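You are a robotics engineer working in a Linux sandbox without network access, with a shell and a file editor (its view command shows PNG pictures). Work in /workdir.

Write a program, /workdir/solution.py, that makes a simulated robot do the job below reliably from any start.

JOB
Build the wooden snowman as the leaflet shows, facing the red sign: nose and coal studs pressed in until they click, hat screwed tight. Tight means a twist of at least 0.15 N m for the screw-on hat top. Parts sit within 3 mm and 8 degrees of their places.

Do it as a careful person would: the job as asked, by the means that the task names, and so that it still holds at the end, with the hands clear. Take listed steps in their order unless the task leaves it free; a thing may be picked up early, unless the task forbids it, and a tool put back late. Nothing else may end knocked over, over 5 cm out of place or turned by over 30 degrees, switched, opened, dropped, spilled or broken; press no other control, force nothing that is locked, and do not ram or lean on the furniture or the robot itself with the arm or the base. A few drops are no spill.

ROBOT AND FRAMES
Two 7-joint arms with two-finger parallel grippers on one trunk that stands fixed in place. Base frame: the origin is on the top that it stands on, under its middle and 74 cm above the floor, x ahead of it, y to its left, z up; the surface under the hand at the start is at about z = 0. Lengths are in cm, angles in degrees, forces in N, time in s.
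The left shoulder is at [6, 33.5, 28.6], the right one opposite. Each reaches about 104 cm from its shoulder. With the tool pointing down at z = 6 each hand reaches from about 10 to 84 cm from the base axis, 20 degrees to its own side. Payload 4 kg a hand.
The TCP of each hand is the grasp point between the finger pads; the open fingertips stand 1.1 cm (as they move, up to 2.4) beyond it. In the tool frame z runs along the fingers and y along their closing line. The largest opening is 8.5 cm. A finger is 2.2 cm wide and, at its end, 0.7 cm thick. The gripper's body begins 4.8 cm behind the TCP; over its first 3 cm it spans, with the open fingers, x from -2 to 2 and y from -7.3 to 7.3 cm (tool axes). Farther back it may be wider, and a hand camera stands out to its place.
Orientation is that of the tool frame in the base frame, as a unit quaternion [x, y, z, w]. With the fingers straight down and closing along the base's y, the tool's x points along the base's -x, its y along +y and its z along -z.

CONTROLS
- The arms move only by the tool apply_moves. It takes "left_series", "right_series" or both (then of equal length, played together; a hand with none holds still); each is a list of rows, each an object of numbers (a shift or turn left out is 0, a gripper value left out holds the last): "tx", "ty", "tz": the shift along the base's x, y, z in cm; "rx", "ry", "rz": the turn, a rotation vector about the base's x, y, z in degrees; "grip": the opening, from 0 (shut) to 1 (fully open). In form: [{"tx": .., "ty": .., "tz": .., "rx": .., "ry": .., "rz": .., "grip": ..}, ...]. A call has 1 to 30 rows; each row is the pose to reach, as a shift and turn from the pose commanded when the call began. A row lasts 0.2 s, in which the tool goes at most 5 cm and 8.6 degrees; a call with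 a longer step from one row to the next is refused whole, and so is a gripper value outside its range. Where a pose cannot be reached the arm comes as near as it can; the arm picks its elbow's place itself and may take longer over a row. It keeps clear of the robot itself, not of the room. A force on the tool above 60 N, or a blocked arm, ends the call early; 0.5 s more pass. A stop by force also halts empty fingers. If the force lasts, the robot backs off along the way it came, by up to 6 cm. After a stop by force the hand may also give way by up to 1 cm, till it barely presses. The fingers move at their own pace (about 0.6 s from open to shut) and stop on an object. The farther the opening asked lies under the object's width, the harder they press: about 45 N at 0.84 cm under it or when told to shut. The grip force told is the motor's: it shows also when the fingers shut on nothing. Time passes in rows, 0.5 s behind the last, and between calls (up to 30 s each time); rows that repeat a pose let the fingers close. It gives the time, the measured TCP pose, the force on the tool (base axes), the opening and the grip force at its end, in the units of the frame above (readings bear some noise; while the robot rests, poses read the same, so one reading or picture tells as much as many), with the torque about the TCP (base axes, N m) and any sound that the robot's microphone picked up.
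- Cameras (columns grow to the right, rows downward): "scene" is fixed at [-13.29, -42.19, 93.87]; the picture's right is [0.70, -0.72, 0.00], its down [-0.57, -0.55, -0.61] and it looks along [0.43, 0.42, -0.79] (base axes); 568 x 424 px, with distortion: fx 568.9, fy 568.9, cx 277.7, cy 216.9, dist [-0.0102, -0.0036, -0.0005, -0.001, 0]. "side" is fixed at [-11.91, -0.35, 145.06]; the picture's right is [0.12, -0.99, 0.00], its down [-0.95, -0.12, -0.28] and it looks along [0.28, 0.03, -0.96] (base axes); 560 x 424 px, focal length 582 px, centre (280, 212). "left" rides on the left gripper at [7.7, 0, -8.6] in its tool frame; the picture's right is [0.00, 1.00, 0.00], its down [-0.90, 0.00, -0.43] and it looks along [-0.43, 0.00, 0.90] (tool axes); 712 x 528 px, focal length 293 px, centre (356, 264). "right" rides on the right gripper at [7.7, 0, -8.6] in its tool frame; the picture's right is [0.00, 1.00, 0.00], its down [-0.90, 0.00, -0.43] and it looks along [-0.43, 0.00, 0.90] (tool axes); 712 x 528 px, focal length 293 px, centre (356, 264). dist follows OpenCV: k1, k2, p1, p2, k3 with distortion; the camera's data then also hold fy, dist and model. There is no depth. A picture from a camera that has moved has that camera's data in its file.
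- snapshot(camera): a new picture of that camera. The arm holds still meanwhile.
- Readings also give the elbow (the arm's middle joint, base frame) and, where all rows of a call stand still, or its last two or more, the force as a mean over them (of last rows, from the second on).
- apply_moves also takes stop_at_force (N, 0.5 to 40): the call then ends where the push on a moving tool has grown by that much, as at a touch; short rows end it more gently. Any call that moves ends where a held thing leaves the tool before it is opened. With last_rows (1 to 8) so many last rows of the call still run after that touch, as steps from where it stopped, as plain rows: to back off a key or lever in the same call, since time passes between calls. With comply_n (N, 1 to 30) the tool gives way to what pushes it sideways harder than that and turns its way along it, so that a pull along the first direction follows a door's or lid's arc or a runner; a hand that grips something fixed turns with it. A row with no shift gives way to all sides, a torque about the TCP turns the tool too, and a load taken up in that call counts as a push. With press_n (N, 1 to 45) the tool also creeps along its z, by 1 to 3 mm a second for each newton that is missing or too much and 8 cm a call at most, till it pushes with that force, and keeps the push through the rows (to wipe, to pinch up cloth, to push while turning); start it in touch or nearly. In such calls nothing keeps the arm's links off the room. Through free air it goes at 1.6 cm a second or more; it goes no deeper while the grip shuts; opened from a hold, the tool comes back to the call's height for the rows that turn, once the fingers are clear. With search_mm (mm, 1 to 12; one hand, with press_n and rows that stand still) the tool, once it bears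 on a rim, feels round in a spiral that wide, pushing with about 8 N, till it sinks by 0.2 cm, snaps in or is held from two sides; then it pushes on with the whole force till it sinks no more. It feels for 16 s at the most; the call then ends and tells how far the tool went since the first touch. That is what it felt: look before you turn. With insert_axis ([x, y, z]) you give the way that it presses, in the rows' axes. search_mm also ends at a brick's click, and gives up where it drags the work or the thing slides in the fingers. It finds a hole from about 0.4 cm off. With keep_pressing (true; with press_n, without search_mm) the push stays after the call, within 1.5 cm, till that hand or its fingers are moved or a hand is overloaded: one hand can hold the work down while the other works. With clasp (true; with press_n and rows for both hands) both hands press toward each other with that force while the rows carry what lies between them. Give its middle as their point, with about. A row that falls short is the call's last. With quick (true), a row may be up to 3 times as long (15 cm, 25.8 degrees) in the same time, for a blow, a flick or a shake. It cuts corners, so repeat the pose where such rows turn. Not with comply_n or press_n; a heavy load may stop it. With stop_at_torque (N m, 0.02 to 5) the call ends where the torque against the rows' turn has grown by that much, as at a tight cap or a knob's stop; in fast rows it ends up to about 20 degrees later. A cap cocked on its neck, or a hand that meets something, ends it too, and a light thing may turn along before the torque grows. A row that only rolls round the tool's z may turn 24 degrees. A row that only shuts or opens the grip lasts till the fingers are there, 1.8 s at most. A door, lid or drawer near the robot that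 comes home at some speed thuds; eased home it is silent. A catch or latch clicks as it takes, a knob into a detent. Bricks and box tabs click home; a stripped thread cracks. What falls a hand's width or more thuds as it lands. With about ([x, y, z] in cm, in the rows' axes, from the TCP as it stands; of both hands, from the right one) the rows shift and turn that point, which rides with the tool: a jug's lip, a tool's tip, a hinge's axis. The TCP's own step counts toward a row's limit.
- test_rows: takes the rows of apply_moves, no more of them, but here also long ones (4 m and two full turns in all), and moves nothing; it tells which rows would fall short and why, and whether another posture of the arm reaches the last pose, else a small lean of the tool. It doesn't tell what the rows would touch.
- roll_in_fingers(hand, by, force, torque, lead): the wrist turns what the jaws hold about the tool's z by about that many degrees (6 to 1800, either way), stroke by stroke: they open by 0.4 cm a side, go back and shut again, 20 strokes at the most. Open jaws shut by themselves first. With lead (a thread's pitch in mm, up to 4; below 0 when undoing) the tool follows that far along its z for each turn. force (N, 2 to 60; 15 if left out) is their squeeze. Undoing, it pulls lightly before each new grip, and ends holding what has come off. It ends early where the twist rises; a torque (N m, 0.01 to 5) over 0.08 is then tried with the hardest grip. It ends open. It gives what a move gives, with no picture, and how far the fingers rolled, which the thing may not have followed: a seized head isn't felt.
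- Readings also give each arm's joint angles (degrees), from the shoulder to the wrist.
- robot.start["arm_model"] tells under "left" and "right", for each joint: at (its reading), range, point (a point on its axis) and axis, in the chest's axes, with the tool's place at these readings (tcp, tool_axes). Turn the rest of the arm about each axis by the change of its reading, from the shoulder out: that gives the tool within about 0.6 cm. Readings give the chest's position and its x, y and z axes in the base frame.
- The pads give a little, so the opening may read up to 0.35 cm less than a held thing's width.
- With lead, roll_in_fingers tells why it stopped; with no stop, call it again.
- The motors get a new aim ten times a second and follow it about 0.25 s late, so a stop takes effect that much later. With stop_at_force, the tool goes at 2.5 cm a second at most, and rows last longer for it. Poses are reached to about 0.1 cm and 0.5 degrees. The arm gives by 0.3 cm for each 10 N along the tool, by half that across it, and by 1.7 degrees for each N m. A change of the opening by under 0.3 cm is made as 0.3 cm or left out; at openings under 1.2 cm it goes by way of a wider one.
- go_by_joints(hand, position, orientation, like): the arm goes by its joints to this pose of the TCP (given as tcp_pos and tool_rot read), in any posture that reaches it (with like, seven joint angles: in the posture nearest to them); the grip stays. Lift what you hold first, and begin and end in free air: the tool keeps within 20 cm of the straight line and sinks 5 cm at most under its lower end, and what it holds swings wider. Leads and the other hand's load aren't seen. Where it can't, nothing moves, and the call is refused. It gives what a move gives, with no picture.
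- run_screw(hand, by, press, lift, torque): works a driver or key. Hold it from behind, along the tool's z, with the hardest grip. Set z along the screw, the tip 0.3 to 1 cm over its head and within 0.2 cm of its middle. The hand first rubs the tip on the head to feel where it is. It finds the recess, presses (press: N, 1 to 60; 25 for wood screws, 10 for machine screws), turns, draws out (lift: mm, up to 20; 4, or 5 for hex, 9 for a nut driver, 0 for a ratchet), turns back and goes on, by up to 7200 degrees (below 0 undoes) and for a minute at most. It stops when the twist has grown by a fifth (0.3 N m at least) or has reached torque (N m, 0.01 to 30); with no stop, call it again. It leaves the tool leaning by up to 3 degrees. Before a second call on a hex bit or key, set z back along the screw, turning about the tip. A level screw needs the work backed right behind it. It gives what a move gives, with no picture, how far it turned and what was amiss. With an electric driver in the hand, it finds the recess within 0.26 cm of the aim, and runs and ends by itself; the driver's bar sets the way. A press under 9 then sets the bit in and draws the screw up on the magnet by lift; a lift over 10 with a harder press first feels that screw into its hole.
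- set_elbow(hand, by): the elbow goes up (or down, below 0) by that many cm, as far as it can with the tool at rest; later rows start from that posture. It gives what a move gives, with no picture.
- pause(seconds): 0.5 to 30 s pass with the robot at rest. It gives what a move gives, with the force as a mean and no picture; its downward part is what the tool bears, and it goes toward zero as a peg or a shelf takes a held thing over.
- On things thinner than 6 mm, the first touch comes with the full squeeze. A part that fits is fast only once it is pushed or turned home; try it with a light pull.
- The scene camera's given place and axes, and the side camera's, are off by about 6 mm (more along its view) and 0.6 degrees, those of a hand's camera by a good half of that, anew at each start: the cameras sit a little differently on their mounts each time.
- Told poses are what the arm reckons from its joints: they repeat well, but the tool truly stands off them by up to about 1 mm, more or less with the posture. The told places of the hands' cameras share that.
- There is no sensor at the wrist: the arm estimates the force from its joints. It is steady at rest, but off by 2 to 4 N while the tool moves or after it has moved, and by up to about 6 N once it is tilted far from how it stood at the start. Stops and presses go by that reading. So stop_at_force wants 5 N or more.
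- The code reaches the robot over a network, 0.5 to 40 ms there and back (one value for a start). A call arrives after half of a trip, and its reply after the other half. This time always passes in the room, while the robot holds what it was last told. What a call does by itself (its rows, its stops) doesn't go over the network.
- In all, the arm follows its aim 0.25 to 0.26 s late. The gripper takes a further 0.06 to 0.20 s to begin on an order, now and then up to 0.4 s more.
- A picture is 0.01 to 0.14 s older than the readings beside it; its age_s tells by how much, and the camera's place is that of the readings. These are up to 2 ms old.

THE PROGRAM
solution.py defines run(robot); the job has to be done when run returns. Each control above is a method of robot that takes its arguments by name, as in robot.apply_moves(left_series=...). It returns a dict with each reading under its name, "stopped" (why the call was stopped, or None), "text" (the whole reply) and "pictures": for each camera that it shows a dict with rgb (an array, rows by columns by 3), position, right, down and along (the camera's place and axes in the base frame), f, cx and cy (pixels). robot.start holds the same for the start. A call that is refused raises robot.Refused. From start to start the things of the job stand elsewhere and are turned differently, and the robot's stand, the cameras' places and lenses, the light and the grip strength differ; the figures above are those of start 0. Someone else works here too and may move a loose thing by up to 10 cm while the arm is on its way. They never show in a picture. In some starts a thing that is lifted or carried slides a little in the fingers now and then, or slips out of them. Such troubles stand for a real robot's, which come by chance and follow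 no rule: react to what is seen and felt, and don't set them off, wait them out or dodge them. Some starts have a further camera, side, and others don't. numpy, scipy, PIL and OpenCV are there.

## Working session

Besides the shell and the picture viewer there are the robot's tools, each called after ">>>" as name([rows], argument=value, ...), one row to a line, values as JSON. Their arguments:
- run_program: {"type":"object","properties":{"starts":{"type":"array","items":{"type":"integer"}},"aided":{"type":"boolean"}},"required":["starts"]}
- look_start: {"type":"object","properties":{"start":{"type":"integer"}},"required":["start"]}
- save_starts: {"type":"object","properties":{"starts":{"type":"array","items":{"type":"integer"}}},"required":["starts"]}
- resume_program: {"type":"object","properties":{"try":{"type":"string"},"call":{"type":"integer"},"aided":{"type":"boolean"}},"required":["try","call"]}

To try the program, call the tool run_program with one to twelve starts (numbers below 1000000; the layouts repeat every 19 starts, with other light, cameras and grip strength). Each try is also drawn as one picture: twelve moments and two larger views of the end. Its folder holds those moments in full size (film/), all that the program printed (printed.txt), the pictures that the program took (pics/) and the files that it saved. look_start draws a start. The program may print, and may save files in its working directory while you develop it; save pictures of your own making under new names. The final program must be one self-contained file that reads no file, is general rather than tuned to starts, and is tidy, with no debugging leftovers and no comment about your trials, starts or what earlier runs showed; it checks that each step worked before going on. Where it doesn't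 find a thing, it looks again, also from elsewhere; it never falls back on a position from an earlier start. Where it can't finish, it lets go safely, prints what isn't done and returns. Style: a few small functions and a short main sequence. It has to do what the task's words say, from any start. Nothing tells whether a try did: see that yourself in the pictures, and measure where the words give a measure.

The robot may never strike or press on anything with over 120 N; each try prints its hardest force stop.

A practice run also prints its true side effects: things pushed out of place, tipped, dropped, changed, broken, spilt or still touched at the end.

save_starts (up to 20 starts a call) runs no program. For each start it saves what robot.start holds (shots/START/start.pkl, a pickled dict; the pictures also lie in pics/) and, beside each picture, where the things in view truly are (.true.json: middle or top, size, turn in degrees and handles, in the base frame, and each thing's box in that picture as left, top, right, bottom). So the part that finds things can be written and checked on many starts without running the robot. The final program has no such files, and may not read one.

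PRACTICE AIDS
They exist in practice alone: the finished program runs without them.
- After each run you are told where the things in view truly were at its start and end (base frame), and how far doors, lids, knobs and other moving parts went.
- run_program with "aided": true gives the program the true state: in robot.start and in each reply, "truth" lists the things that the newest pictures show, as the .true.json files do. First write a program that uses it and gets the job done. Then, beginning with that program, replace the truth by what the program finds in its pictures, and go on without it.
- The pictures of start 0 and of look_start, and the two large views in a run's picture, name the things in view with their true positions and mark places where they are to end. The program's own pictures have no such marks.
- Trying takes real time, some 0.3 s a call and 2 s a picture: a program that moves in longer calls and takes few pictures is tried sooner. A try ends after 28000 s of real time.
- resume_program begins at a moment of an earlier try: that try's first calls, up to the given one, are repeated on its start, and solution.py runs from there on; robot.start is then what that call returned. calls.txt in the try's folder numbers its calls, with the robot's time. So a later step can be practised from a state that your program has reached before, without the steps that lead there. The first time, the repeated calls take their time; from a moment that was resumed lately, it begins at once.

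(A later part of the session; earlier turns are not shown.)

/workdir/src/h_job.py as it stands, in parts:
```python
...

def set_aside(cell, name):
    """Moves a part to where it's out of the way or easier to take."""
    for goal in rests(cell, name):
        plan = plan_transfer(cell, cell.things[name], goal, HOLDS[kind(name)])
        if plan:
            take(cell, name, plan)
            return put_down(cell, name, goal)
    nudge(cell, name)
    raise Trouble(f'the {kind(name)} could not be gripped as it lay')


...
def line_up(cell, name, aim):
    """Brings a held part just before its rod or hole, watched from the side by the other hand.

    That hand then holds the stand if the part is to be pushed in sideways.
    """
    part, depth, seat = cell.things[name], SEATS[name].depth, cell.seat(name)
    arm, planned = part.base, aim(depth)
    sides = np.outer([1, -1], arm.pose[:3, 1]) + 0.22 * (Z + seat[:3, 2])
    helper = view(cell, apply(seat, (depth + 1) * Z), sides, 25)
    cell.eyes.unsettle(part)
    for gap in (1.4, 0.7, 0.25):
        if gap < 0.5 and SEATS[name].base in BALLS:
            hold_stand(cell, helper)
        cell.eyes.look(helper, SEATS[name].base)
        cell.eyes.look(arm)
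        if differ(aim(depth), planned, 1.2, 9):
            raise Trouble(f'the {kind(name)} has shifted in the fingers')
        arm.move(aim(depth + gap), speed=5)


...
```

>>> run_program(starts=[300,301,302,303,304,305,306,307,308,309,310,311], aided=true)

```text
start 300: the program ran to its end; ended at 2059 s after 980 calls; force stops 0; side effects: none; picture: runs/022_start300/film.png
truly, at the start (base frame, cm): snowman stand middle [34.2, -4.1, 9.3], turned -89.0 degrees; big snowball middle [19.3, 4.3, 2.7], turned -70.0 degrees; middle snowball middle [21.1, 20.2, 2.3], turned -72.0 degrees; snowman head middle [32.4, 14.8, 1.9], turned -92.0 degrees; knitted scarf ring middle [44.1, 20.3, 0.5], turned -32.0 degrees; top hat brim middle [18.0, -39.9, 0.6], turned -174.0 degrees; twig arm middle [42.2, -23.6, 3.5], turned 1.0 degrees; twig arm middle [42.3, -28.6, 3.5], turned 1.0 degrees; little fir tree middle [46.1, -9.6, 3.6], turned 23.0 degrees; toy broom middle [42.6, -39.6, 4.8], turned -89.0 degrees; screw-on hat top middle [28.5, -20.8, 1.2], turned 166.0 degrees; carrot nose middle [49.5, -33.8, 0.6], turned -130.0 degrees; coal stud middle [37.3, -13.9, 0.7], turned 90.0 degrees; coal stud middle [23.1, -14.2, 0.7], turned -170.0 degrees; snowman leaflet middle [60.4, -2.9, 13.3], turned -91.0 degrees; peg board middle [39.6, -31.6, 0.9], turned -89.0 degrees
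truly, at the end (base frame, cm): snowman stand middle [32.0, 13.0, 9.3], turned -69.0 degrees; big snowball middle [32.0, 13.1, 4.5], turned -69.0 degrees; middle snowball middle [32.0, 13.0, 9.4], turned -70.0 degrees; snowman head middle [32.0, 13.0, 14.4], turned -72.0 degrees; knitted scarf ring middle [32.0, 13.1, 12.1], turned 5.0 degrees; top hat brim middle [32.0, 13.0, 16.8], turned 164.0 degrees; twig arm middle [33.2, 9.7, 11.7], turned -70.0 degrees; twig arm middle [30.8, 16.3, 11.7], turned -32.0 degrees; little fir tree middle [30.8, 18.0, 4.2], turned -2.0 degrees; toy broom middle [32.1, 7.7, 4.9], turned -91.0 degrees; screw-on hat top middle [32.0, 13.0, 18.6], turned 172.0 degrees; carrot nose middle [29.3, 12.1, 14.4], turned -72.0 degrees; coal stud middle [29.7, 12.2, 9.4], turned -70.0 degrees; coal stud middle [29.4, 12.0, 4.5], turned -69.0 degrees
big: the part slipped out of the fingers
brim: the part slipped out of the fingers
the snowman is built

start 301: the program did not end by itself; ended at 203 s after 100 calls; force stops 0; side effects: none; picture: runs/022_start301/film.png
truly, at the start (base frame, cm): snowman stand middle [34.7, 8.3, 9.3], turned -180.0 degrees; big snowball middle [27.5, 21.2, 2.7], turned -97.0 degrees; middle snowball middle [31.4, 29.6, 2.3], turned -81.0 degrees; snowman head middle [39.6, 22.7, 1.9], turned -68.0 degrees; knitted scarf ring middle [19.8, 31.5, 0.5], turned -68.0 degrees; top hat brim middle [17.0, 13.1, 0.6], turned 32.0 degrees; twig arm middle [39.0, -9.4, 3.5], turned -2.0 degrees; twig arm middle [38.8, -14.4, 3.5], turned -2.0 degrees; little fir tree middle [53.1, -24.2, 3.6], turned -119.0 degrees; toy broom middle [38.4, -25.4, 4.8], turned -92.0 degrees; screw-on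 hat top middle [12.6, -4.5, 1.2], turned 12.0 degrees; carrot nose middle [18.9, -17.0, 0.6], turned -146.0 degrees; coal stud middle [22.9, -12.4, 0.7], turned -85.0 degrees; coal stud middle [26.0, -10.8, 0.7], turned 23.0 degrees; snowman leaflet middle [56.4, 5.2, 13.3], turned -81.0 degrees; peg board middle [35.9, -17.3, 0.9], turned -92.0 degrees
truly, at the end (base frame, cm): snowman stand middle [32.2, 7.7, 9.3], turned -70.0 degrees; big snowball middle [32.3, 7.8, 4.5], turned -69.0 degrees; middle snowball middle [31.4, 29.6, 2.3], turned -81.0 degrees; snowman head middle [39.6, 22.7, 1.9], turned -68.0 degrees; knitted scarf ring middle [19.8, 31.5, 0.5], turned -68.0 degrees; top hat brim middle [17.0, 13.1, 0.6], turned 32.0 degrees; twig arm middle [39.0, -9.4, 3.5], turned -2.0 degrees; twig arm middle [38.8, -14.4, 3.5], turned -2.0 degrees; little fir tree middle [53.1, -24.2, 3.6], turned -119.0 degrees; toy broom middle [38.4, -25.4, 4.8], turned -92.0 degrees; screw-on hat top middle [12.6, -4.5, 1.2], turned 12.0 degrees; carrot nose middle [18.9, -17.0, 0.6], turned -146.0 degrees; coal stud middle [22.9, -12.4, 0.7], turned -85.0 degrees; coal stud middle [26.0, -10.8, 0.7], turned 23.0 degrees; peg board middle [35.9, -17.3, 0.9], turned -92.0 degrees; snowman leaflet middle [56.4, 5.2, 13.3], turned -81.0 degrees

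start 302: the program ran to its end; ended at 2372 s after 1080 calls; force stops 0; side effects: none; picture: runs/022_start302/film.png
truly, at the start (base frame, cm): snowman stand middle [17.6, 12.3, 9.3], turned 81.0 degrees; big snowball middle [23.0, 25.7, 2.7], turned -74.0 degrees; middle snowball middle [17.3, 37.4, 2.3], turned -143.0 degrees; snowman head middle [41.3, 20.7, 1.9], turned -64.0 degrees; knitted scarf ring middle [30.5, 26.9, 0.5], turned 150.0 degrees; top hat brim middle [6.9, -12.7, 0.6], turned 78.0 degrees; twig arm middle [38.8, -7.3, 3.5], turned 2.0 degrees; twig arm middle [38.9, -12.3, 3.5], turned 2.0 degrees; little fir tree middle [32.0, 13.5, 3.6], turned -85.0 degrees; toy broom middle [39.3, -23.3, 4.8], turned -88.0 degrees; screw-on hat top middle [11.5, -5.3, 1.2], turned -65.0 degrees; carrot nose middle [33.7, 4.2, 0.6], turned -47.0 degrees; coal stud middle [39.7, 14.3, 0.7], turned 123.0 degrees; coal stud middle [17.1, -2.9, 0.7], turned -52.0 degrees; snowman leaflet middle [56.9, 13.4, 13.3], turned -90.0 degrees; peg board middle [36.2, -15.4, 0.9], turned -88.0 degrees
truly, at the end (base frame, cm): snowman stand middle [32.6, 8.0, 9.3], turned -66.0 degrees; big snowball middle [32.7, 8.0, 4.5], turned -66.0 degrees; middle snowball middle [32.6, 8.0, 9.4], turned -67.0 degrees; snowman head middle [32.6, 8.0, 14.4], turned -68.0 degrees; knitted scarf ring middle [32.6, 8.0, 12.1], turned -90.0 degrees; top hat brim middle [32.6, 8.0, 16.8], turned -33.0 degrees; twig arm middle [34.0, 4.8, 11.7], turned -22.0 degrees; twig arm middle [31.2, 11.1, 11.7], turned -169.0 degrees; little fir tree middle [31.1, 12.9, 4.2], turned -70.0 degrees; screw-on hat top middle [32.6, 8.0, 18.6], turned -166.0 degrees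; carrot nose middle [29.9, 6.9, 14.4], turned 112.0 degrees; coal stud middle [30.1, 6.8, 4.5], turned -66.0 degrees; coal stud middle [30.4, 7.0, 9.4], turned -67.0 degrees; carousel pillar middle [37.5, -76.0, 7.1], turned -90.0 degrees
middle: not where it should be: middle
stud1: the stud could not be gripped as it lay
nose: the fingers missed the nose
DEV TIME CAP
the snowman is built

start 303: the program ran to its end; ended at 2393 s after 1062 calls; force stops 0; side effects: none; picture: runs/022_start303/film.png
truly, at the start (base frame, cm): snowman stand middle [24.8, 15.2, 9.3], turned -7.0 degrees; big snowball middle [25.8, 30.4, 2.7], turned -41.0 degrees; middle snowball middle [34.6, 45.2, 2.3], turned -139.0 degrees; snowman head middle [37.7, 24.4, 1.9], turned -88.0 degrees; knitted scarf ring middle [40.9, 34.4, 0.5], turned 34.0 degrees; top hat brim middle [23.2, -5.2, 0.6], turned -97.0 degrees; twig arm middle [37.6, -4.5, 3.5], turned -1.0 degrees; twig arm middle [37.5, -9.5, 3.5], turned -1.0 degrees; little fir tree middle [24.9, -18.4, 3.6], turned 52.0 degrees; toy broom middle [37.4, -20.5, 4.8], turned -91.0 degrees; screw-on hat top middle [46.6, -10.8, 1.2], turned -78.0 degrees; carrot nose middle [11.8, -0.2, 0.6], turned -37.0 degrees; coal stud middle [27.4, 3.3, 0.7], turned 78.0 degrees; coal stud middle [43.4, 12.7, 0.7], turned 47.0 degrees; snowman leaflet middle [57.6, 14.5, 13.3], turned -94.0 degrees; peg board middle [34.7, -12.5, 0.9], turned -91.0 degrees
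truly, at the end (base frame, cm): snowman stand middle [31.9, 13.3, 9.3], turned -69.0 degrees; big snowball middle [31.9, 13.3, 4.5], turned -69.0 degrees; middle snowball middle [31.9, 13.3, 9.4], turned -70.0 degrees; snowman head middle [32.0, 13.3, 14.4], turned -72.0 degrees; knitted scarf ring middle [31.9, 13.3, 12.1], turned -127.0 degrees; top hat brim middle [32.0, 13.3, 16.8], turned -159.0 degrees; twig arm middle [33.1, 10.1, 11.7], turned 175.0 degrees; twig arm middle [30.7, 16.6, 11.7], turned 3.0 degrees; little fir tree middle [30.6, 18.3, 4.2], turned -154.0 degrees; toy broom middle [32.3, 8.0, 4.9], turned -106.0 degrees; screw-on hat top middle [31.9, 13.3, 18.6], turned 176.0 degrees; carrot nose middle [29.2, 12.4, 14.4], turned -72.0 degrees; coal stud middle [29.3, 12.2, 4.5], turned -69.0 degrees; coal stud middle [29.6, 12.5, 9.4], turned 110.0 degrees
stud1: the part slipped out of the fingers
stud2: the stud could not be gripped as it lay
DEV TIME CAP
the snowman is built

start 304: the program did not end by itself; ended at 1504 s after 691 calls; force stops 0; side effects: none; picture: runs/022_start304/film.png
truly, at the start (base frame, cm): snowman stand middle [15.4, -8.4, 9.3], turned 102.0 degrees; big snowball middle [26.8, 9.9, 2.7], turned -97.0 degrees; middle snowball middle [27.1, 29.1, 2.3], turned -137.0 degrees; snowman head middle [39.7, 25.8, 1.9], turned -46.0 degrees; knitted scarf ring middle [30.4, 44.7, 0.5], turned -5.0 degrees; top hat brim middle [17.3, 7.6, 0.6], turned -154.0 degrees; twig arm middle [40.3, -9.9, 3.5], turned 2.0 degrees; twig arm middle [40.5, -14.9, 3.5], turned 2.0 degrees; little fir tree middle [30.2, -2.5, 3.6], turned 39.0 degrees; toy broom middle [41.0, -25.9, 4.8], turned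 -88.0 degrees; screw-on hat top middle [34.0, 12.4, 1.2], turned -43.0 degrees; carrot nose middle [39.4, 17.3, 0.6], turned 86.0 degrees; coal stud middle [36.6, -3.9, 0.7], turned 93.0 degrees; coal stud middle [45.8, -32.2, 0.7], turned -94.0 degrees; snowman leaflet middle [57.5, 5.5, 13.3], turned -92.0 degrees; peg board middle [37.9, -18.0, 0.9], turned -88.0 degrees
truly, at the end (base frame, cm): snowman stand middle [30.3, 14.2, 9.3], turned -69.0 degrees; big snowball middle [30.3, 14.3, 4.5], turned -68.0 degrees; middle snowball middle [30.3, 14.3, 9.5], turned -71.0 degrees; snowman head middle [30.3, 14.3, 14.4], turned -69.0 degrees; knitted scarf ring middle [30.3, 14.2, 12.1], turned -158.0 degrees; top hat brim middle [30.2, 14.2, 16.8], turned -162.0 degrees; twig arm middle [40.3, -9.9, 3.5], turned 2.0 degrees; twig arm middle [40.5, -14.9, 3.5], turned 2.0 degrees; little fir tree middle [30.2, -2.5, 3.6], turned 39.0 degrees; toy broom middle [41.0, -25.9, 4.8], turned -88.0 degrees; screw-on hat top middle [40.0, 36.0, 1.2], turned 77.0 degrees; carrot nose middle [39.4, 17.3, 0.6], turned 86.0 degrees; coal stud middle [36.6, -3.9, 0.7], turned 93.0 degrees; coal stud middle [45.8, -32.2, 0.7], turned -94.0 degrees; snowman leaflet middle [57.5, 5.5, 13.3], turned -92.0 degrees; peg board middle [37.9, -18.0, 0.9], turned -88.0 degrees
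stand: the stand is not in sight
stand: not where it should be: stand

start 305: the program ran to its end; ended at 2480 s after 1079 calls; force stops 0; side effects: sm nose on the floor; picture: runs/022_start305/film.png
truly, at the start (base frame, cm): snowman stand middle [30.7, 9.4, 9.3], turned -60.0 degrees; big snowball middle [21.2, 26.9, 2.7], turned -88.0 degrees; middle snowball middle [29.1, 36.6, 2.3], turned -120.0 degrees; snowman head middle [27.9, 26.4, 1.9], turned -85.0 degrees; knitted scarf ring middle [41.3, 35.8, 0.5], turned -108.0 degrees; top hat brim middle [9.2, 18.8, 0.6], turned -133.0 degrees; twig arm middle [35.7, -8.2, 3.5], turned 1.0 degrees; twig arm middle [35.7, -13.2, 3.5], turned 1.0 degrees; little fir tree middle [8.8, 5.3, 3.6], turned -118.0 degrees; toy broom middle [35.9, -24.2, 4.8], turned -89.0 degrees; screw-on hat top middle [21.0, -12.6, 1.2], turned 34.0 degrees; carrot nose middle [6.5, -6.6, 0.6], turned 14.0 degrees; coal stud middle [38.8, 24.5, 0.7], turned -150.0 degrees; coal stud middle [14.8, -2.8, 0.7], turned 140.0 degrees; snowman leaflet middle [54.4, 7.2, 13.3], turned -87.0 degrees; peg board middle [33.0, -16.3, 0.9], turned -89.0 degrees
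truly, at the end (base frame, cm): snowman stand middle [31.8, 14.2, 9.3], turned -81.0 degrees; big snowball middle [31.9, 14.2, 4.5], turned -80.0 degrees; middle snowball middle [31.9, 14.3, 9.4], turned -80.0 degrees; snowman head middle [31.9, 14.3, 14.4], turned -82.0 degrees; knitted scarf ring middle [31.8, 14.3, 12.1], turned -123.0 degrees; top hat brim middle [31.8, 14.2, 16.8], turned -12.0 degrees; twig arm middle [35.7, -8.2, 3.5], turned 1.0 degrees; twig arm middle [35.7, -13.2, 3.5], turned 1.0 degrees; little fir tree middle [8.8, 5.3, 3.6], turned -118.0 degrees; toy broom middle [35.9, -24.2, 4.8], turned -89.0 degrees; screw-on hat top middle [31.8, 14.2, 18.6], turned 71.0 degrees; carrot nose middle [-22.7, 36.9, -73.4], turned 66.0 degrees; coal stud middle [29.1, 13.7, 4.5], turned -80.0 degrees; coal stud middle [29.4, 13.8, 9.4], turned -80.0 degrees; carousel pillar middle [37.5, -76.0, 7.1], turned -90.0 degrees
nose: the nose could not be gripped as it lay
nose: not where it should be: nose
nose: the nose is not in sight
DEV TIME CAP
not done: nose, broom, tree, twig1, twig2

start 306: the program ran to its end; ended at 2434 s after 1062 calls; force stops 0; side effects: none; picture: runs/022_start306/film.png
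truly, at the start (base frame, cm): snowman stand middle [30.7, 1.5, 9.3], turned -84.0 degrees; big snowball middle [17.3, 15.8, 2.7], turned -96.0 degrees; middle snowball middle [34.4, 35.1, 2.3], turned -116.0 degrees; snowman head middle [33.5, 19.9, 1.9], turned -60.0 degrees; knitted scarf ring middle [45.3, 35.9, 0.5], turned -33.0 degrees; top hat brim middle [31.4, -39.8, 0.6], turned 61.0 degrees; twig arm middle [41.2, -12.0, 3.5], turned -2.0 degrees; twig arm middle [41.0, -17.0, 3.5], turned -2.0 degrees; little fir tree middle [16.5, -5.2, 3.6], turned 121.0 degrees; toy broom middle [40.7, -28.0, 4.8], turned -92.0 degrees; screw-on hat top middle [21.5, -29.6, 1.2], turned -84.0 degrees; carrot nose middle [48.5, -8.8, 0.6], turned 45.0 degrees; coal stud middle [17.9, -19.6, 0.7], turned 148.0 degrees; coal stud middle [43.7, -2.4, 0.7], turned 161.0 degrees; snowman leaflet middle [61.6, 10.4, 13.3], turned -91.0 degrees; peg board middle [38.1, -19.9, 0.9], turned -92.0 degrees
truly, at the end (base frame, cm): snowman stand middle [32.0, 7.1, 9.3], turned -70.0 degrees; big snowball middle [32.0, 7.2, 4.5], turned -69.0 degrees; middle snowball middle [32.0, 7.2, 9.4], turned -71.0 degrees; snowman head middle [32.0, 7.1, 14.4], turned -73.0 degrees; knitted scarf ring middle [32.0, 7.1, 12.1], turned -58.0 degrees; top hat brim middle [31.9, 7.1, 16.8], turned 5.0 degrees; twig arm middle [41.2, -12.0, 3.5], turned -2.0 degrees; twig arm middle [41.0, -17.0, 3.5], turned -2.0 degrees; little fir tree middle [29.5, -14.4, 1.2], turned 46.0 degrees; toy broom middle [32.2, 1.9, 4.9], turned 69.0 degrees; screw-on hat top middle [32.0, 7.1, 18.6], turned 146.0 degrees; carrot nose middle [29.2, 6.3, 14.4], turned -73.0 degrees; coal stud middle [29.7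, 6.4, 9.4], turned 109.0 degrees; coal stud middle [29.4, 6.1, 4.5], turned -69.0 degrees
stud2: the stud could not be gripped as it lay
stud2: the stud could not be gripped as it lay
stud2: the stud could not be gripped as it lay
DEV TIME CAP
not where it should be: tree
not done: tree, twig1, twig2

start 307: the program ran to its end; ended at 2092 s after 953 calls; force stops 0; side effects: none; picture: runs/022_start307/film.png
truly, at the start (base frame, cm): snowman stand middle [19.6, 0.6, 9.3], turned -72.0 degrees; big snowball middle [16.4, 17.8, 2.7], turned -34.0 degrees; middle snowball middle [23.7, 28.6, 2.3], turned -128.0 degrees; snowman head middle [30.3, 14.7, 1.9], turned -105.0 degrees; knitted scarf ring middle [31.5, 27.3, 0.5], turned 85.0 degrees; top hat brim middle [16.3, -18.1, 0.6], turned -72.0 degrees; twig arm middle [43.2, -1.3, 3.5], turned -9.0 degrees; twig arm middle [42.5, -6.2, 3.5], turned -9.0 degrees; little fir tree middle [37.9, -25.0, 3.6], turned -4.0 degrees; toy broom middle [40.8, -17.1, 4.8], turned -99.0 degrees; screw-on hat top middle [23.1, -19.0, 1.2], turned -68.0 degrees; carrot nose middle [40.9, 18.9, 0.6], turned 127.0 degrees; coal stud middle [19.7, -12.1, 0.7], turned -115.0 degrees; coal stud middle [29.0, -23.6, 0.7], turned 76.0 degrees; snowman leaflet middle [59.4, 10.5, 13.3], turned -85.0 degrees; peg board middle [39.3, -8.7, 0.9], turned -99.0 degrees
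truly, at the end (base frame, cm): snowman stand middle [32.0, 13.8, 9.3], turned -75.0 degrees; big snowball middle [32.0, 13.8, 4.5], turned -76.0 degrees; middle snowball middle [32.0, 13.8, 9.4], turned -74.0 degrees; snowman head middle [32.0, 13.9, 14.4], turned -74.0 degrees; knitted scarf ring middle [31.9, 13.8, 12.1], turned 72.0 degrees; top hat brim middle [32.0, 13.8, 16.8], turned -109.0 degrees; twig arm middle [32.9, 10.5, 11.7], turned -1.0 degrees; twig arm middle [31.0, 17.2, 11.7], turned 28.0 degrees; little fir tree middle [31.2, 18.9, 4.2], turned 23.0 degrees; toy broom middle [31.7, 8.6, 4.9], turned -25.0 degrees; screw-on hat top middle [32.0, 13.8, 18.6], turned 136.0 degrees; carrot nose middle [29.2, 13.1, 14.4], turned -74.0 degrees; coal stud middle [29.2, 13.1, 4.5], turned -76.0 degrees; coal stud middle [29.6, 13.2, 9.4], turned -74.0 degrees
the snowman is built

start 308: the program ran to its end; ended at 2377 s after 1057 calls; force stops 0; side effects: none; picture: runs/022_start308/film.png
truly, at the start (base frame, cm): snowman stand middle [23.0, 13.0, 9.3], turned -85.0 degrees; big snowball middle [13.6, 26.4, 2.7], turned -88.0 degrees; middle snowball middle [26.8, 35.5, 2.3], turned -144.0 degrees; snowman head middle [38.2, 22.8, 1.9], turned -41.0 degrees; knitted scarf ring middle [40.7, 36.8, 0.5], turned 88.0 degrees; top hat brim middle [37.8, -2.9, 0.6], turned 92.0 degrees; twig arm middle [29.7, -7.1, 3.5], turned -4.0 degrees; twig arm middle [29.4, -12.1, 3.5], turned -4.0 degrees; little fir tree middle [10.9, 8.5, 3.6], turned 0.0 degrees; toy broom middle [28.7, -23.0, 4.8], turned -94.0 degrees; screw-on hat top middle [31.1, -29.9, 1.2], turned -29.0 degrees; carrot nose middle [38.0, 4.9, 0.6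], turned 25.0 degrees; coal stud middle [38.0, 12.1, 0.7], turned 117.0 degrees; coal stud middle [15.5, -12.8, 0.7], turned -56.0 degrees; snowman leaflet middle [56.3, 9.1, 13.3], turned -89.0 degrees; peg board middle [26.4, -14.9, 0.9], turned -94.0 degrees
truly, at the end (base frame, cm): snowman stand middle [27.5, 14.1, 9.3], turned -70.0 degrees; big snowball middle [27.6, 14.0, 4.5], turned -72.0 degrees; middle snowball middle [27.6, 14.1, 9.4], turned -71.0 degrees; snowman head middle [27.6, 14.1, 14.4], turned -68.0 degrees; knitted scarf ring middle [27.5, 14.0, 12.1], turned 138.0 degrees; top hat brim middle [27.5, 14.0, 16.8], turned 21.0 degrees; twig arm middle [29.7, -7.1, 3.5], turned -4.0 degrees; twig arm middle [29.4, -12.1, 3.5], turned -4.0 degrees; little fir tree middle [26.4, 19.1, 4.2], turned 117.0 degrees; toy broom middle [27.7, 8.8, 4.9], turned 144.0 degrees; screw-on hat top middle [27.5, 14.1, 18.6], turned 22.0 degrees; carrot nose middle [24.9, 13.0, 14.4], turned -68.0 degrees; coal stud middle [24.9, 13.2, 4.5], turned -72.0 degrees; coal stud middle [25.3, 13.3, 9.4], turned -71.0 degrees; carousel pillar middle [37.5, -76.0, 7.1], turned -90.0 degrees
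DEV TIME CAP
not done: twig1, twig2

start 309: the program ran to its end; ended at 2495 s after 1058 calls; force stops 0; side effects: none; picture: runs/022_start309/film.png
truly, at the start (base frame, cm): snowman stand middle [21.4, -6.1, 9.3], turned 4.0 degrees; big snowball middle [17.0, 7.6, 2.7], turned -72.0 degrees; middle snowball middle [31.9, 20.1, 2.3], turned -88.0 degrees; snowman head middle [21.8, 16.6, 1.9], turned -67.0 degrees; knitted scarf ring middle [12.0, 23.5, 0.5], turned -151.0 degrees; top hat brim middle [21.5, -36.2, 0.6], turned 115.0 degrees; twig arm middle [38.2, -18.8, 3.5], turned -5.0 degrees; twig arm middle [37.7, -23.7, 3.5], turned -5.0 degrees; little fir tree middle [33.3, 9.9, 3.6], turned 34.0 degrees; toy broom middle [36.7, -34.7, 4.8], turned -95.0 degrees; screw-on hat top middle [55.0, -28.9, 1.2], turned 162.0 degrees; carrot nose middle [23.0, -25.3, 0.6], turned -1.0 degrees; coal stud middle [32.6, -44.4, 0.7], turned -55.0 degrees; coal stud middle [22.3, -18.5, 0.7], turned -132.0 degrees; snowman leaflet middle [55.5, 2.0, 13.3], turned -85.0 degrees; peg board middle [34.7, -26.5, 0.9], turned -95.0 degrees
truly, at the end (base frame, cm): snowman stand middle [31.9, 7.0, 9.3], turned -71.0 degrees; big snowball middle [31.9, 7.0, 4.5], turned -72.0 degrees; middle snowball middle [31.9, 7.1, 9.4], turned -72.0 degrees; snowman head middle [31.9, 7.0, 14.4], turned -72.0 degrees; knitted scarf ring middle [31.9, 7.0, 12.1], turned -11.0 degrees; top hat brim middle [31.9, 7.0, 16.8], turned 43.0 degrees; twig arm middle [38.2, -18.8, 3.5], turned -5.0 degrees; twig arm middle [37.7, -23.7, 3.5], turned -5.0 degrees; little fir tree middle [39.8, -8.9, 3.6], turned -166.0 degrees; toy broom middle [36.7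, -34.7, 4.8], turned -95.0 degrees; screw-on hat top middle [31.9, 7.0, 18.6], turned -160.0 degrees; carrot nose middle [23.0, -25.3, 0.6], turned -1.0 degrees; coal stud middle [29.7, -46.3, 0.7], turned -77.0 degrees; coal stud middle [22.3, -18.5, 0.7], turned -132.0 degrees
stand: not where it should be: tree
big: the big did not go in
big: not where it should be: hat
middle: not where it should be: middle
hat: the hat does not lie as it seemed to
hat: there is no free way for the left arm
hat: there is no free way for the left arm
stud1: the stud could not be gripped as it lay
DEV TIME CAP
not done: stud1, stud2, nose, broom, tree, twig1, twig2

start 310: the program ran to its end; ended at 2486 s after 1115 calls; force stops 0; side effects: none; picture: runs/022_start310/film.png
truly, at the start (base frame, cm): snowman stand middle [6.8, 16.1, 9.3], turned -153.0 degrees; big snowball middle [17.1, 32.0, 2.7], turned -55.0 degrees; middle snowball middle [14.6, 46.1, 2.3], turned -89.0 degrees; snowman head middle [33.6, 31.0, 1.9], turned -46.0 degrees; knitted scarf ring middle [39.2, 41.5, 0.5], turned 19.0 degrees; top hat brim middle [8.7, -2.7, 0.6], turned -71.0 degrees; twig arm middle [33.7, 4.5, 3.5], turned 2.0 degrees; twig arm middle [33.8, -0.5, 3.5], turned 2.0 degrees; little fir tree middle [27.5, 23.8, 3.6], turned 161.0 degrees; toy broom middle [34.2, -11.5, 4.8], turned -88.0 degrees; screw-on hat top middle [20.4, -4.1, 1.2], turned 84.0 degrees; carrot nose middle [21.8, 14.2, 0.6], turned 136.0 degrees; coal stud middle [32.8, 24.4, 0.7], turned 53.0 degrees; coal stud middle [31.2, 12.6, 0.7], turned 61.0 degrees; wood paint pot middle [58.5, 58.6, 3.1], turned -65.0 degrees; wood paint pot middle [58.5, 71.0, 3.1], turned -115.0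 degrees
truly, at the end (base frame, cm): snowman stand middle [31.7, 19.1, 9.3], turned -69.0 degrees; big snowball middle [31.7, 19.1, 4.5], turned -71.0 degrees; middle snowball middle [31.7, 19.1, 9.4], turned -69.0 degrees; snowman head middle [31.7, 19.1, 14.4], turned -72.0 degrees; knitted scarf ring middle [31.7, 19.1, 12.1], turned -126.0 degrees; top hat brim middle [31.7, 19.1, 16.8], turned -110.0 degrees; twig arm middle [33.7, 4.5, 3.5], turned 2.0 degrees; twig arm middle [33.8, -0.5, 3.5], turned 2.0 degrees; little fir tree middle [30.5, 24.1, 4.2], turned -162.0 degrees; toy broom middle [32.0, 13.9, 4.9], turned 143.0 degrees; screw-on hat top middle [31.7, 19.1, 18.6], turned 53.0 degrees; carrot nose middle [29.0, 18.2, 14.4], turned -72.0 degrees; coal stud middle [29.0, 18.2, 4.5], turned -71.0 degrees; coal stud middle [29.5, 18.2, 9.4], turned -69.0 degrees; carousel pillar middle [37.5, -66.0, 7.1], turned -90.0 degrees; carousel pillar middle [37.5, -70.7, 7.1], turned -90.0 degrees
stand: the stud could not be gripped as it lay
DEV TIME CAP
not done: twig1, twig2

start 311: the program ran to its end; ended at 2485 s after 1101 calls; force stops 0; side effects: none; picture: runs/022_start311/film.png
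truly, at the start (base frame, cm): snowman stand middle [18.6, 2.2, 9.3], turned -85.0 degrees; big snowball middle [23.0, 22.1, 2.7], turned -85.0 degrees; middle snowball middle [40.9, 28.1, 2.3], turned -89.0 degrees; snowman head middle [33.5, 26.4, 1.9], turned -48.0 degrees; knitted scarf ring middle [39.5, 9.6, 0.5], turned 0.0 degrees; top hat brim middle [34.1, -3.6, 0.6], turned -168.0 degrees; twig arm middle [40.7, -12.5, 3.5], turned -15.0 degrees; twig arm middle [39.4, -17.4, 3.5], turned -15.0 degrees; little fir tree middle [42.2, 15.0, 3.6], turned -84.0 degrees; toy broom middle [36.6, -28.0, 4.8], turned -105.0 degrees; screw-on hat top middle [15.0, -13.8, 1.2], turned 142.0 degrees; carrot nose middle [37.7, 3.7, 0.6], turned 107.0 degrees; coal stud middle [32.5, 3.2, 0.7], turned -21.0 degrees; coal stud middle [21.3, -11.1, 0.7], turned -140.0 degrees; snowman leaflet middle [57.9, 8.1, 13.3], turned -91.0 degrees; peg board middle [36.0, -19.6, 0.9], turned -105.0 degrees
truly, at the end (base frame, cm): snowman stand middle [29.6, 14.1, 9.3], turned -69.0 degrees; big snowball middle [29.7, 14.1, 4.5], turned -68.0 degrees; middle snowball middle [29.7, 14.1, 9.4], turned -71.0 degrees; snowman head middle [29.7, 14.1, 14.4], turned -71.0 degrees; knitted scarf ring middle [29.6, 14.1, 12.1], turned 19.0 degrees; top hat brim middle [29.6, 14.1, 16.8], turned -126.0 degrees; twig arm middle [40.7, -12.5, 3.5], turned -15.0 degrees; twig arm middle [39.4, -17.4, 3.5], turned -15.0 degrees; little fir tree middle [28.0, 35.8, 3.6], turned 151.0 degrees; toy broom middle [29.9, 8.9, 4.9], turned -113.0 degrees; screw-on hat top middle [29.6, 14.1, 18.6], turned 133.0 degrees; carrot nose middle [26.9, 13.2, 14.4], turned -71.0 degrees; coal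 stud middle [27.0, 13.0, 4.5], turned -68.0 degrees; coal stud middle [27.3, 13.3, 9.4], turned -71.0 degrees
stand: not where it should be: tree
head: the fingers missed the head
DEV TIME CAP
not done: tree, twig1, twig2
```

```bash
cd /workdir; for s in 301 304; do echo == $s; cat runs/022_start$s/printed.txt | tail -20; tail -12 runs/022_start$s/log.txt | cut -c1-250; ls runs/022_start$s | head -20; done
```

```text
== 301
[92] look 18 right big
     see big * 1 0.92 0.00 65 1.00
     err big[-0.08 -0.11  0.  ]-1 stud2[ 0.06 -0.    0.02]5
>> face big
   way to look there left 0.7 z [ 0.61  0.35 -0.71] x [-0.61 -0.35 -0.71]
[93] 188s go_by r [ 46.47 -20.46  34.21] F [ 1.4  0.9 -1.7] w 1.51 [ -4  22   0  81 -30  92 -48] dq 0   
[94] 190s go_by r [ 42.47 -41.94  35.27] F [-0.4  1.2 -2.3] w 1.51 [-30  14   1  86 -20  90 -34] dq 0   
[95] 192s go_by r [ 28.57 -57.1   36.53] F [-0.9  1.  -4.2] w 1.51 [-55   6   2  91 -10  89 -21] dq 2   
[96] 194s go_by r [  9.97 -61.95  38.  ] F [ 0.5  2.2 -1.9] w 1.51 [-82  -3   0  96   0  87  -8] dq 0   
[97] 195s go_by l [33.84 11.67 28.42] F [ 0.8 -0.4  0.3] w 6.55 [  6  14   2 110 -39  76 -54] dq 1   
[98] 197s go_by l [19.92  8.05 23.73] F [ 0.9  1.2 -0.2] w 6.55 [ 30  16  -8 111 -22  75 -42] dq 0   
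[99] 199s go_by l [11.31  9.43 20.9 ] F [-0.9  1.7 -0.1] w 6.55 [ 55  18 -15 112  -5  75 -29] dq 0   
calls.txt
film
film.png
log.txt
look_001.pkl
look_002.pkl
look_003.pkl
look_004.pkl
look_005.pkl
look_006.pkl
look_007.pkl
look_008.pkl
look_009.pkl
look_010.pkl
look_011.pkl
look_012.pkl
look_013.pkl
look_014.pkl
look_015.pkl
look_016.pkl
== 304
stand: the stand is not in sight
stand: not where it should be: stand
[685] 1498s apply r [30.19 14.27 21.98] F [-0.2 -1.4  2. ] w 2.55 [ 50  32  -2  83 -21  64  91]    
[686] 1499s apply r [30.23 14.25 20.36] F [-1.3  0.9 -0.5] w 2.55 [ 50  33  -2  85 -22  62  92] {'stop_at_force': 8}   
[687] 1500s apply r [30.25 14.26 19.5 ] F [ 1.2 -0.1  1.5] w 2.55 [ 49  34  -2  85 -22  60  93] {'stop_at_force': 10}   
[688] look 129 left
     err brim*[ 0.05 -0.08 -0.01]-1 stud2[-0.05  0.08 -0.01]-4
   offset [ 0.02 -0.01  0.04] 1.1
[689] 1502s apply r [30.25 14.26 19.49] F [ 0.9 -0.1  1. ] w 3.36 [ 49  34  -2  85 -22  60  93]    
[690] 1504s apply r [30.23 14.31 24.  ] F [-0.2  2.1 -0.5] w 3.36 [ 51  31  -1  81 -22  67  90]    
[691] look 130 left brim
     see brim * 1 0.86 0.05 66 0.98
     err brim[0.08 0.01 0.05]0 stud2[-0.05  0.08 -0.01]-4
>> face big
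calls.txt
film
film.png
log.txt
look_001.pkl
look_002.pkl
look_003.pkl
look_004.pkl
look_005.pkl
look_006.pkl
look_007.pkl
look_008.pkl
look_009.pkl
look_010.pkl
look_011.pkl
look_012.pkl
look_013.pkl
look_014.pkl
look_015.pkl
look_016.pkl
```

```bash
cd /workdir; for s in 300 302 303 305 306 307 308 309 310 311; do echo == $s; tail -1 runs/022_start$s/log.txt; grep '^>>\|^!!' runs/022_start$s/log.txt | sed 's/>> //; s/set_aside/ASIDE/; s/hold_stand//; s/^take.*//; s/^put_down.*//' | tr '\n' ';' | sed 's/;;*/; /g'; echo; done
```

```text
== 300
cpu 169.708239817 real 2951.9108176231384
search stand; survey; set_up stand; ASIDE head; set_up stand; ASIDE stand; fetch big; face big; ASIDE big; fetch big; face big; insert big; !! insert the part slipped out of the fingers; search big; survey; fetch big; face big; insert big; face big; fetch middle; face middle; insert middle; face middle; fetch scarf; insert scarf; fetch head; face head; ASIDE head; fetch head; face head; insert head; face head; straighten head; face big; fetch brim; insert brim; !! insert the part slipped out of the fingers; search brim; fetch brim; insert brim; face big; fetch hat; insert hat; screw_tight hat; fetch stud1; insert stud1; click_in stud1; fetch stud2; insert stud2; click_in stud2; fetch nose; insert nose; click_in nose; fetch broom; insert broom; fetch tree; insert tree; fetch twig1; insert twig1; fetch twig2; insert twig2; inspect stand; clear_away; 
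== 302
cpu 192.275663227 real 3340.711592197418
search stand; survey; set_up stand; ASIDE nose; set_up stand; ASIDE tree; set_up stand; ASIDE stand; fetch big; face big; insert big; face big; fetch middle; face middle; ASIDE middle; fetch middle; face middle; ASIDE middle; !! take not where it should be: middle; fetch middle; face middle; ASIDE middle; fetch middle; face middle; insert middle; face middle; fetch scarf; insert scarf; fetch head; face head; insert head; face head; straighten head; face big; fetch brim; insert brim; face big; fetch hat; insert hat; screw_tight hat; fetch stud1; ASIDE stud1; nudge stud1; !! ASIDE the stud could not be gripped as it lay; search stud1; survey; fetch stud1; insert stud1; click_in stud1; fetch stud2; insert stud2; click_in stud2; fetch nose; !! take the fingers missed the nose; search nose; fetch nose; insert nose; click_in nose; fetch broom; insert broom; fetch tree; insert tree; fetch twig1; insert twig1; fetch twig2; insert twig2; clear_away; 
== 303
cpu 211.702863623 real 3336.6956968307495
search stand; survey; set_up stand; ASIDE stand; fetch big; face big; insert big; face big; fetch middle; face middle; insert middle; face middle; fetch scarf; insert scarf; fetch head; face head; ASIDE head; fetch head; face head; ASIDE head; fetch head; face head; ASIDE head; fetch head; face head; ASIDE head; fetch head; face head; insert head; face head; fetch brim; insert brim; face big; fetch hat; insert hat; screw_tight hat; fetch stud1; !! take the part slipped out of the fingers; search stud1; fetch stud1; insert stud1; click_in stud1; fetch stud2; ASIDE stud2; fetch stud2; ASIDE stud2; nudge stud2; !! ASIDE the stud could not be gripped as it lay; search stud2; fetch stud2; ASIDE stud2; fetch stud2; insert stud2; click_in stud2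; fetch nose; insert nose; click_in nose; fetch broom; insert broom; fetch tree; insert tree; fetch twig1; insert twig1; fetch twig2; insert twig2; clear_away; 
== 305
cpu 216.206562014 real 3322.681975841522
search stand; survey; set_up stand; ASIDE stand; fetch big; face big; ASIDE big; fetch big; face big; ASIDE big; fetch big; face big; ASIDE big; fetch big; face big; ASIDE big; fetch big; face big; insert big; face big; straighten big; face big; fetch middle; face middle; insert middle; face middle; fetch scarf; insert scarf; fetch head; face head; ASIDE head; fetch head; face head; ASIDE head; fetch head; face head; ASIDE head; fetch head; face head; ASIDE head; fetch head; face head; insert head; face head; fetch brim; insert brim; fetch hat; insert hat; screw_tight hat; fetch stud1; insert stud1; click_in stud1; fetch stud2; insert stud2; click_in stud2; fetch nose; ASIDE nose; nudge nose; !! ASIDE the nose could not be gripped as it lay; search nose; survey; fetch nose; insert nose; !! insert not where it should be: nose; search nose; !! search the nose is not in sight; clear_away; 
== 306
cpu 238.955522318 real 3338.2177617549896
search stand; survey; set_up stand; ASIDE stand; fetch big; face big; insert big; face big; fetch middle; face middle; ASIDE middle; fetch middle; face middle; ASIDE middle; fetch middle; face middle; ASIDE middle; fetch middle; face middle; ASIDE middle; fetch middle; face middle; insert middle; face middle; fetch scarf; insert scarf; fetch head; face head; ASIDE head; fetch head; face head; ASIDE head; fetch head; face head; ASIDE head; fetch head; face head; insert head; face head; fetch brim; insert brim; face big; fetch hat; insert hat; screw_tight hat; fetch stud1; insert stud1; click_in stud1; fetch stud2; ASIDE stud2; fetch stud2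; ASIDE stud2; fetch stud2; ASIDE stud2; nudge stud2; !! ASIDE the stud could not be gripped as it lay; search stud2; fetch stud2; ASIDE stud2; nudge stud2; !! ASIDE the stud could not be gripped as it lay; search stud2; fetch stud2; ASIDE stud2; nudge stud2; !! ASIDE the stud could not be gripped as it lay; search stud2; survey; search stud2; survey; fetch stud2; insert stud2; click_in stud2; fetch nose; insert nose; click_in nose; fetch broom; insert broom; fetch tree; clear_away; !! put_down not where it should be: tree; 
== 307
cpu 159.278767326 real 3052.9557955265045
search stand; survey; set_up stand; ASIDE head; set_up stand; ASIDE stand; fetch big; face big; insert big; face big; fetch middle; face middle; ASIDE middle; fetch middle; face middle; ASIDE middle; fetch middle; face middle; insert middle; face middle; fetch scarf; insert scarf; fetch head; face head; insert head; face head; fetch brim; insert brim; face big; fetch hat; insert hat; screw_tight hat; fetch stud1; insert stud1; click_in stud1; fetch stud2; ASIDE stud2; fetch stud2; insert stud2; click_in stud2; fetch nose; insert nose; click_in nose; fetch broom; insert broom; fetch tree; insert tree; fetch twig1; insert twig1; fetch twig2; insert twig2; inspect stand; clear_away; 
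== 308
cpu 213.675347125 real 3333.1739683151245
search stand; survey; set_up stand; ASIDE stand; fetch big; face big; ASIDE big; fetch big; face big; ASIDE big; fetch big; face big; ASIDE big; fetch big; face big; ASIDE big; fetch big; face big; insert big; face big; fetch middle; face middle; insert middle; face middle; fetch scarf; insert scarf; fetch head; face head; ASIDE head; fetch head; face head; ASIDE head; fetch head; face head; ASIDE head; fetch head; face head; ASIDE head; fetch head; face head; insert head; face head; fetch brim; insert brim; face big; fetch hat; insert hat; screw_tight hat; fetch stud1; ASIDE stud1; fetch stud1; ASIDE stud1; fetch stud1; insert stud1; click_in stud1; fetch stud2; insert stud2; click_in stud2; fetch nose; insert nose; click_in nose; fetch broom; insert broom; fetch tree; insert tree; clear_away; 
== 309
cpu 256.814067029 real 3317.9871759414673
search stand; survey; search stud2; set_up stand; ASIDE tree; !! put_down not where it should be: tree; set_up stand; ASIDE tree; set_up stand; ASIDE stand; fetch big; face big; ASIDE big; fetch big; face big; ASIDE big; fetch big; face big; ASIDE big; fetch big; face big; ASIDE big; fetch big; face big; insert big; !! insert the big did not go in; insert big; face big; straighten big; face big; !! face not where it should be: hat; search hat; face big; fetch middle; face middle; ASIDE middle; fetch middle; face middle; ASIDE middle; fetch middle; face middle; ASIDE middle; fetch middle; face middle; !! face not where it should be: middle; fetch middle; face middle; insert middle; face middle; fetch scarf; insert scarf; fetch head; face head; insert head; face head; straighten head; face big; fetch brim; insert brim; face big; fetch hat; !! take the hat does not lie as it seemed to;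 fetch hat; insert hat; !!  there is no free way for the left arm; insert hat; !!  there is no free way for the left arm; insert hat; screw_tight hat; fetch stud1; ASIDE stud1; nudge stud1; !! ASIDE the stud could not be gripped as it lay; search stud1; survey; search stud1; survey; search stud1; survey; clear_away; 
== 310
cpu 206.69625911100002 real 3365.506194829941
search stand; survey; set_up stand; ASIDE stud2; nudge stud2; !! ASIDE the stud could not be gripped as it lay; search stud2; set_up stand; ASIDE stud1; set_up stand; ASIDE tree; set_up stand; ASIDE stud2; set_up stand; ASIDE stand; fetch big; face big; ASIDE big; fetch big; face big; ASIDE big; fetch big; face big; insert big; face big; fetch middle; face middle; insert middle; face middle; fetch scarf; insert scarf; fetch head; face head; ASIDE head; fetch head; face head; ASIDE head; fetch head; face head; ASIDE head; fetch head; face head; ASIDE head; fetch head; face head; insert head; face head; fetch brim; insert brim; face big; fetch hat; insert hat; screw_tight hat; fetch stud1; ASIDE stud1; fetch stud1; insert stud1; click_in stud1; fetch stud2; ASIDE stud2; fetch stud2; insert stud2; click_in stud2; fetch nose; insert nose; click_in nose; fetch broom; insert broom; fetch tree; insert tree; clear_away; 
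== 311
cpu 227.119158602 real 3317.867194890976
search stand; survey; set_up stand; ASIDE big; set_up stand; ASIDE tree; !! put_down not where it should be: tree; set_up stand; ASIDE stand; fetch big; face big; ASIDE big; fetch big; face big; ASIDE big; fetch big; face big; ASIDE big; fetch big; face big; ASIDE big; fetch big; face big; insert big; face big; straighten big; face big; fetch middle; face middle; insert middle; face middle; fetch scarf; insert scarf; fetch head; face head; ASIDE head; fetch head; face head; ASIDE head; fetch head; face head; ASIDE head; fetch head; face head; ASIDE head; fetch head; face head; !! take the fingers missed the head; search head; survey; fetch head; face head; insert head; face head; fetch brim; insert brim; face big; fetch hat; insert hat; screw_tight hat; fetch stud1; insert stud1; click_in stud1; fetch stud2; insert stud2; click_in stud2; fetch nose; insert nose; click_in nose; fetch broom; insert broom; fetch tree; ASIDE tree; clear_away; 
```

```bash
cd /workdir; for s in 301 304; do tail -3 runs/022_start$s/calls.txt | cut -c1-300; ls -la --time-style=full-iso runs/022_start$s | grep -v look_0 | grep -v look_1[01]; ls -la --time-style=full-iso runs/022_start$s/look_* | tail -2;  ls runs/022_start$s/pics | tail -3; wc -c runs/022_start$s/log.txt; done
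```

```text
98 197.0 s go_by_joints
99 198.8 s go_by_joints
100 202.7 s go_by_joints
total 2620
drwxr-xr-x  4 agent agent    4096 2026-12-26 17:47:20.960225318 +0000 .
drwxr-xr-x 51 agent agent    4096 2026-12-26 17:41:23.556241368 +0000 ..
-rw-r--r--  1 agent agent    2257 1970-01-01 00:00:00.000000000 +0000 calls.txt
drwxr-xr-x  2 agent agent    4096 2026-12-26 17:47:20.948225318 +0000 film
-rw-r--r--  1 agent agent 1316249 1970-01-01 00:00:00.000000000 +0000 film.png
-rw-r--r--  1 agent agent   11639 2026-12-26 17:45:05.348231408 +0000 log.txt
drwxr-xr-x  2 agent agent    4096 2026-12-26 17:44:50.607041064 +0000 pics
-rw-r--r--  1 agent agent       0 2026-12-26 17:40:32.604710540 +0000 printed.txt
-rw-r--r--  1 agent agent  100375 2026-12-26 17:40:32.258293087 +0000 solution.py
-rw-r--r-- 1 agent agent 68212 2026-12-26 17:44:46.540392970 +0000 runs/022_start301/look_017.pkl
-rw-r--r-- 1 agent agent 68011 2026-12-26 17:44:50.830424405 +0000 runs/022_start301/look_018.pkl
111_right.png
114_right.json
114_right.png
11639 runs/022_start301/log.txt
689 1502.4 s apply_moves
690 1503.9 s apply_moves
691 1504.1 s snapshot
total 10460
drwxr-xr-x  4 agent agent    4096 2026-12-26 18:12:12.924158315 +0000 .
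drwxr-xr-x 51 agent agent    4096 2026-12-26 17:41:23.556241368 +0000 ..
-rw-r--r--  1 agent agent   16681 1970-01-01 00:00:00.000000000 +0000 calls.txt
drwxr-xr-x  2 agent agent    4096 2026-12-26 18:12:12.856158318 +0000 film
-rw-r--r--  1 agent agent 1405241 1970-01-01 00:00:00.000000000 +0000 film.png
-rw-r--r--  1 agent agent   91335 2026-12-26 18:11:15.776598835 +0000 log.txt
-rw-r--r--  1 agent agent   67570 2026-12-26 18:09:56.472164443 +0000 look_120.pkl
-rw-r--r--  1 agent agent   67440 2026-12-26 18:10:13.696432669 +0000 look_121.pkl
-rw-r--r--  1 agent agent   67709 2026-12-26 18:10:21.253470552 +0000 look_122.pkl
-rw-r--r--  1 agent agent   67805 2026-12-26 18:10:49.344600979 +0000 look_123.pkl
-rw-r--r--  1 agent agent   67685 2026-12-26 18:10:51.095988370 +0000 look_124.pkl
-rw-r--r--  1 agent agent   67760 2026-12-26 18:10:54.423395936 +0000 look_125.pkl
-rw-r--r--  1 agent agent   67757 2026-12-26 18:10:56.304780823 +0000 look_126.pkl
-rw-r--r--  1 agent agent   67760 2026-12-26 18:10:59.690717998 +0000 look_127.pkl
-rw-r--r--  1 agent agent   67757 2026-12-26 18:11:01.640481395 +0000 look_128.pkl
-rw-r--r--  1 agent agent   67774 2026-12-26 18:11:09.976161142 +0000 look_129.pkl
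-rw-r--r--  1 agent agent   67581 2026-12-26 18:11:15.769390859 +0000 look_130.pkl
drwxr-xr-x  2 agent agent   12288 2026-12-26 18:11:15.416160898 +0000 pics
-rw-r--r--  1 agent agent      70 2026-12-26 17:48:02.130107674 +0000 printed.txt
-rw-r--r--  1 agent agent  100375 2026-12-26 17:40:56.467077282 +0000 solution.py
-rw-r--r-- 1 agent agent 67774 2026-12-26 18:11:09.976161142 +0000 runs/022_start304/look_129.pkl
-rw-r--r-- 1 agent agent 67581 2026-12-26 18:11:15.769390859 +0000 runs/022_start304/look_130.pkl
748_left.png
751_left.json
751_left.png
91335 runs/022_start304/log.txt
```

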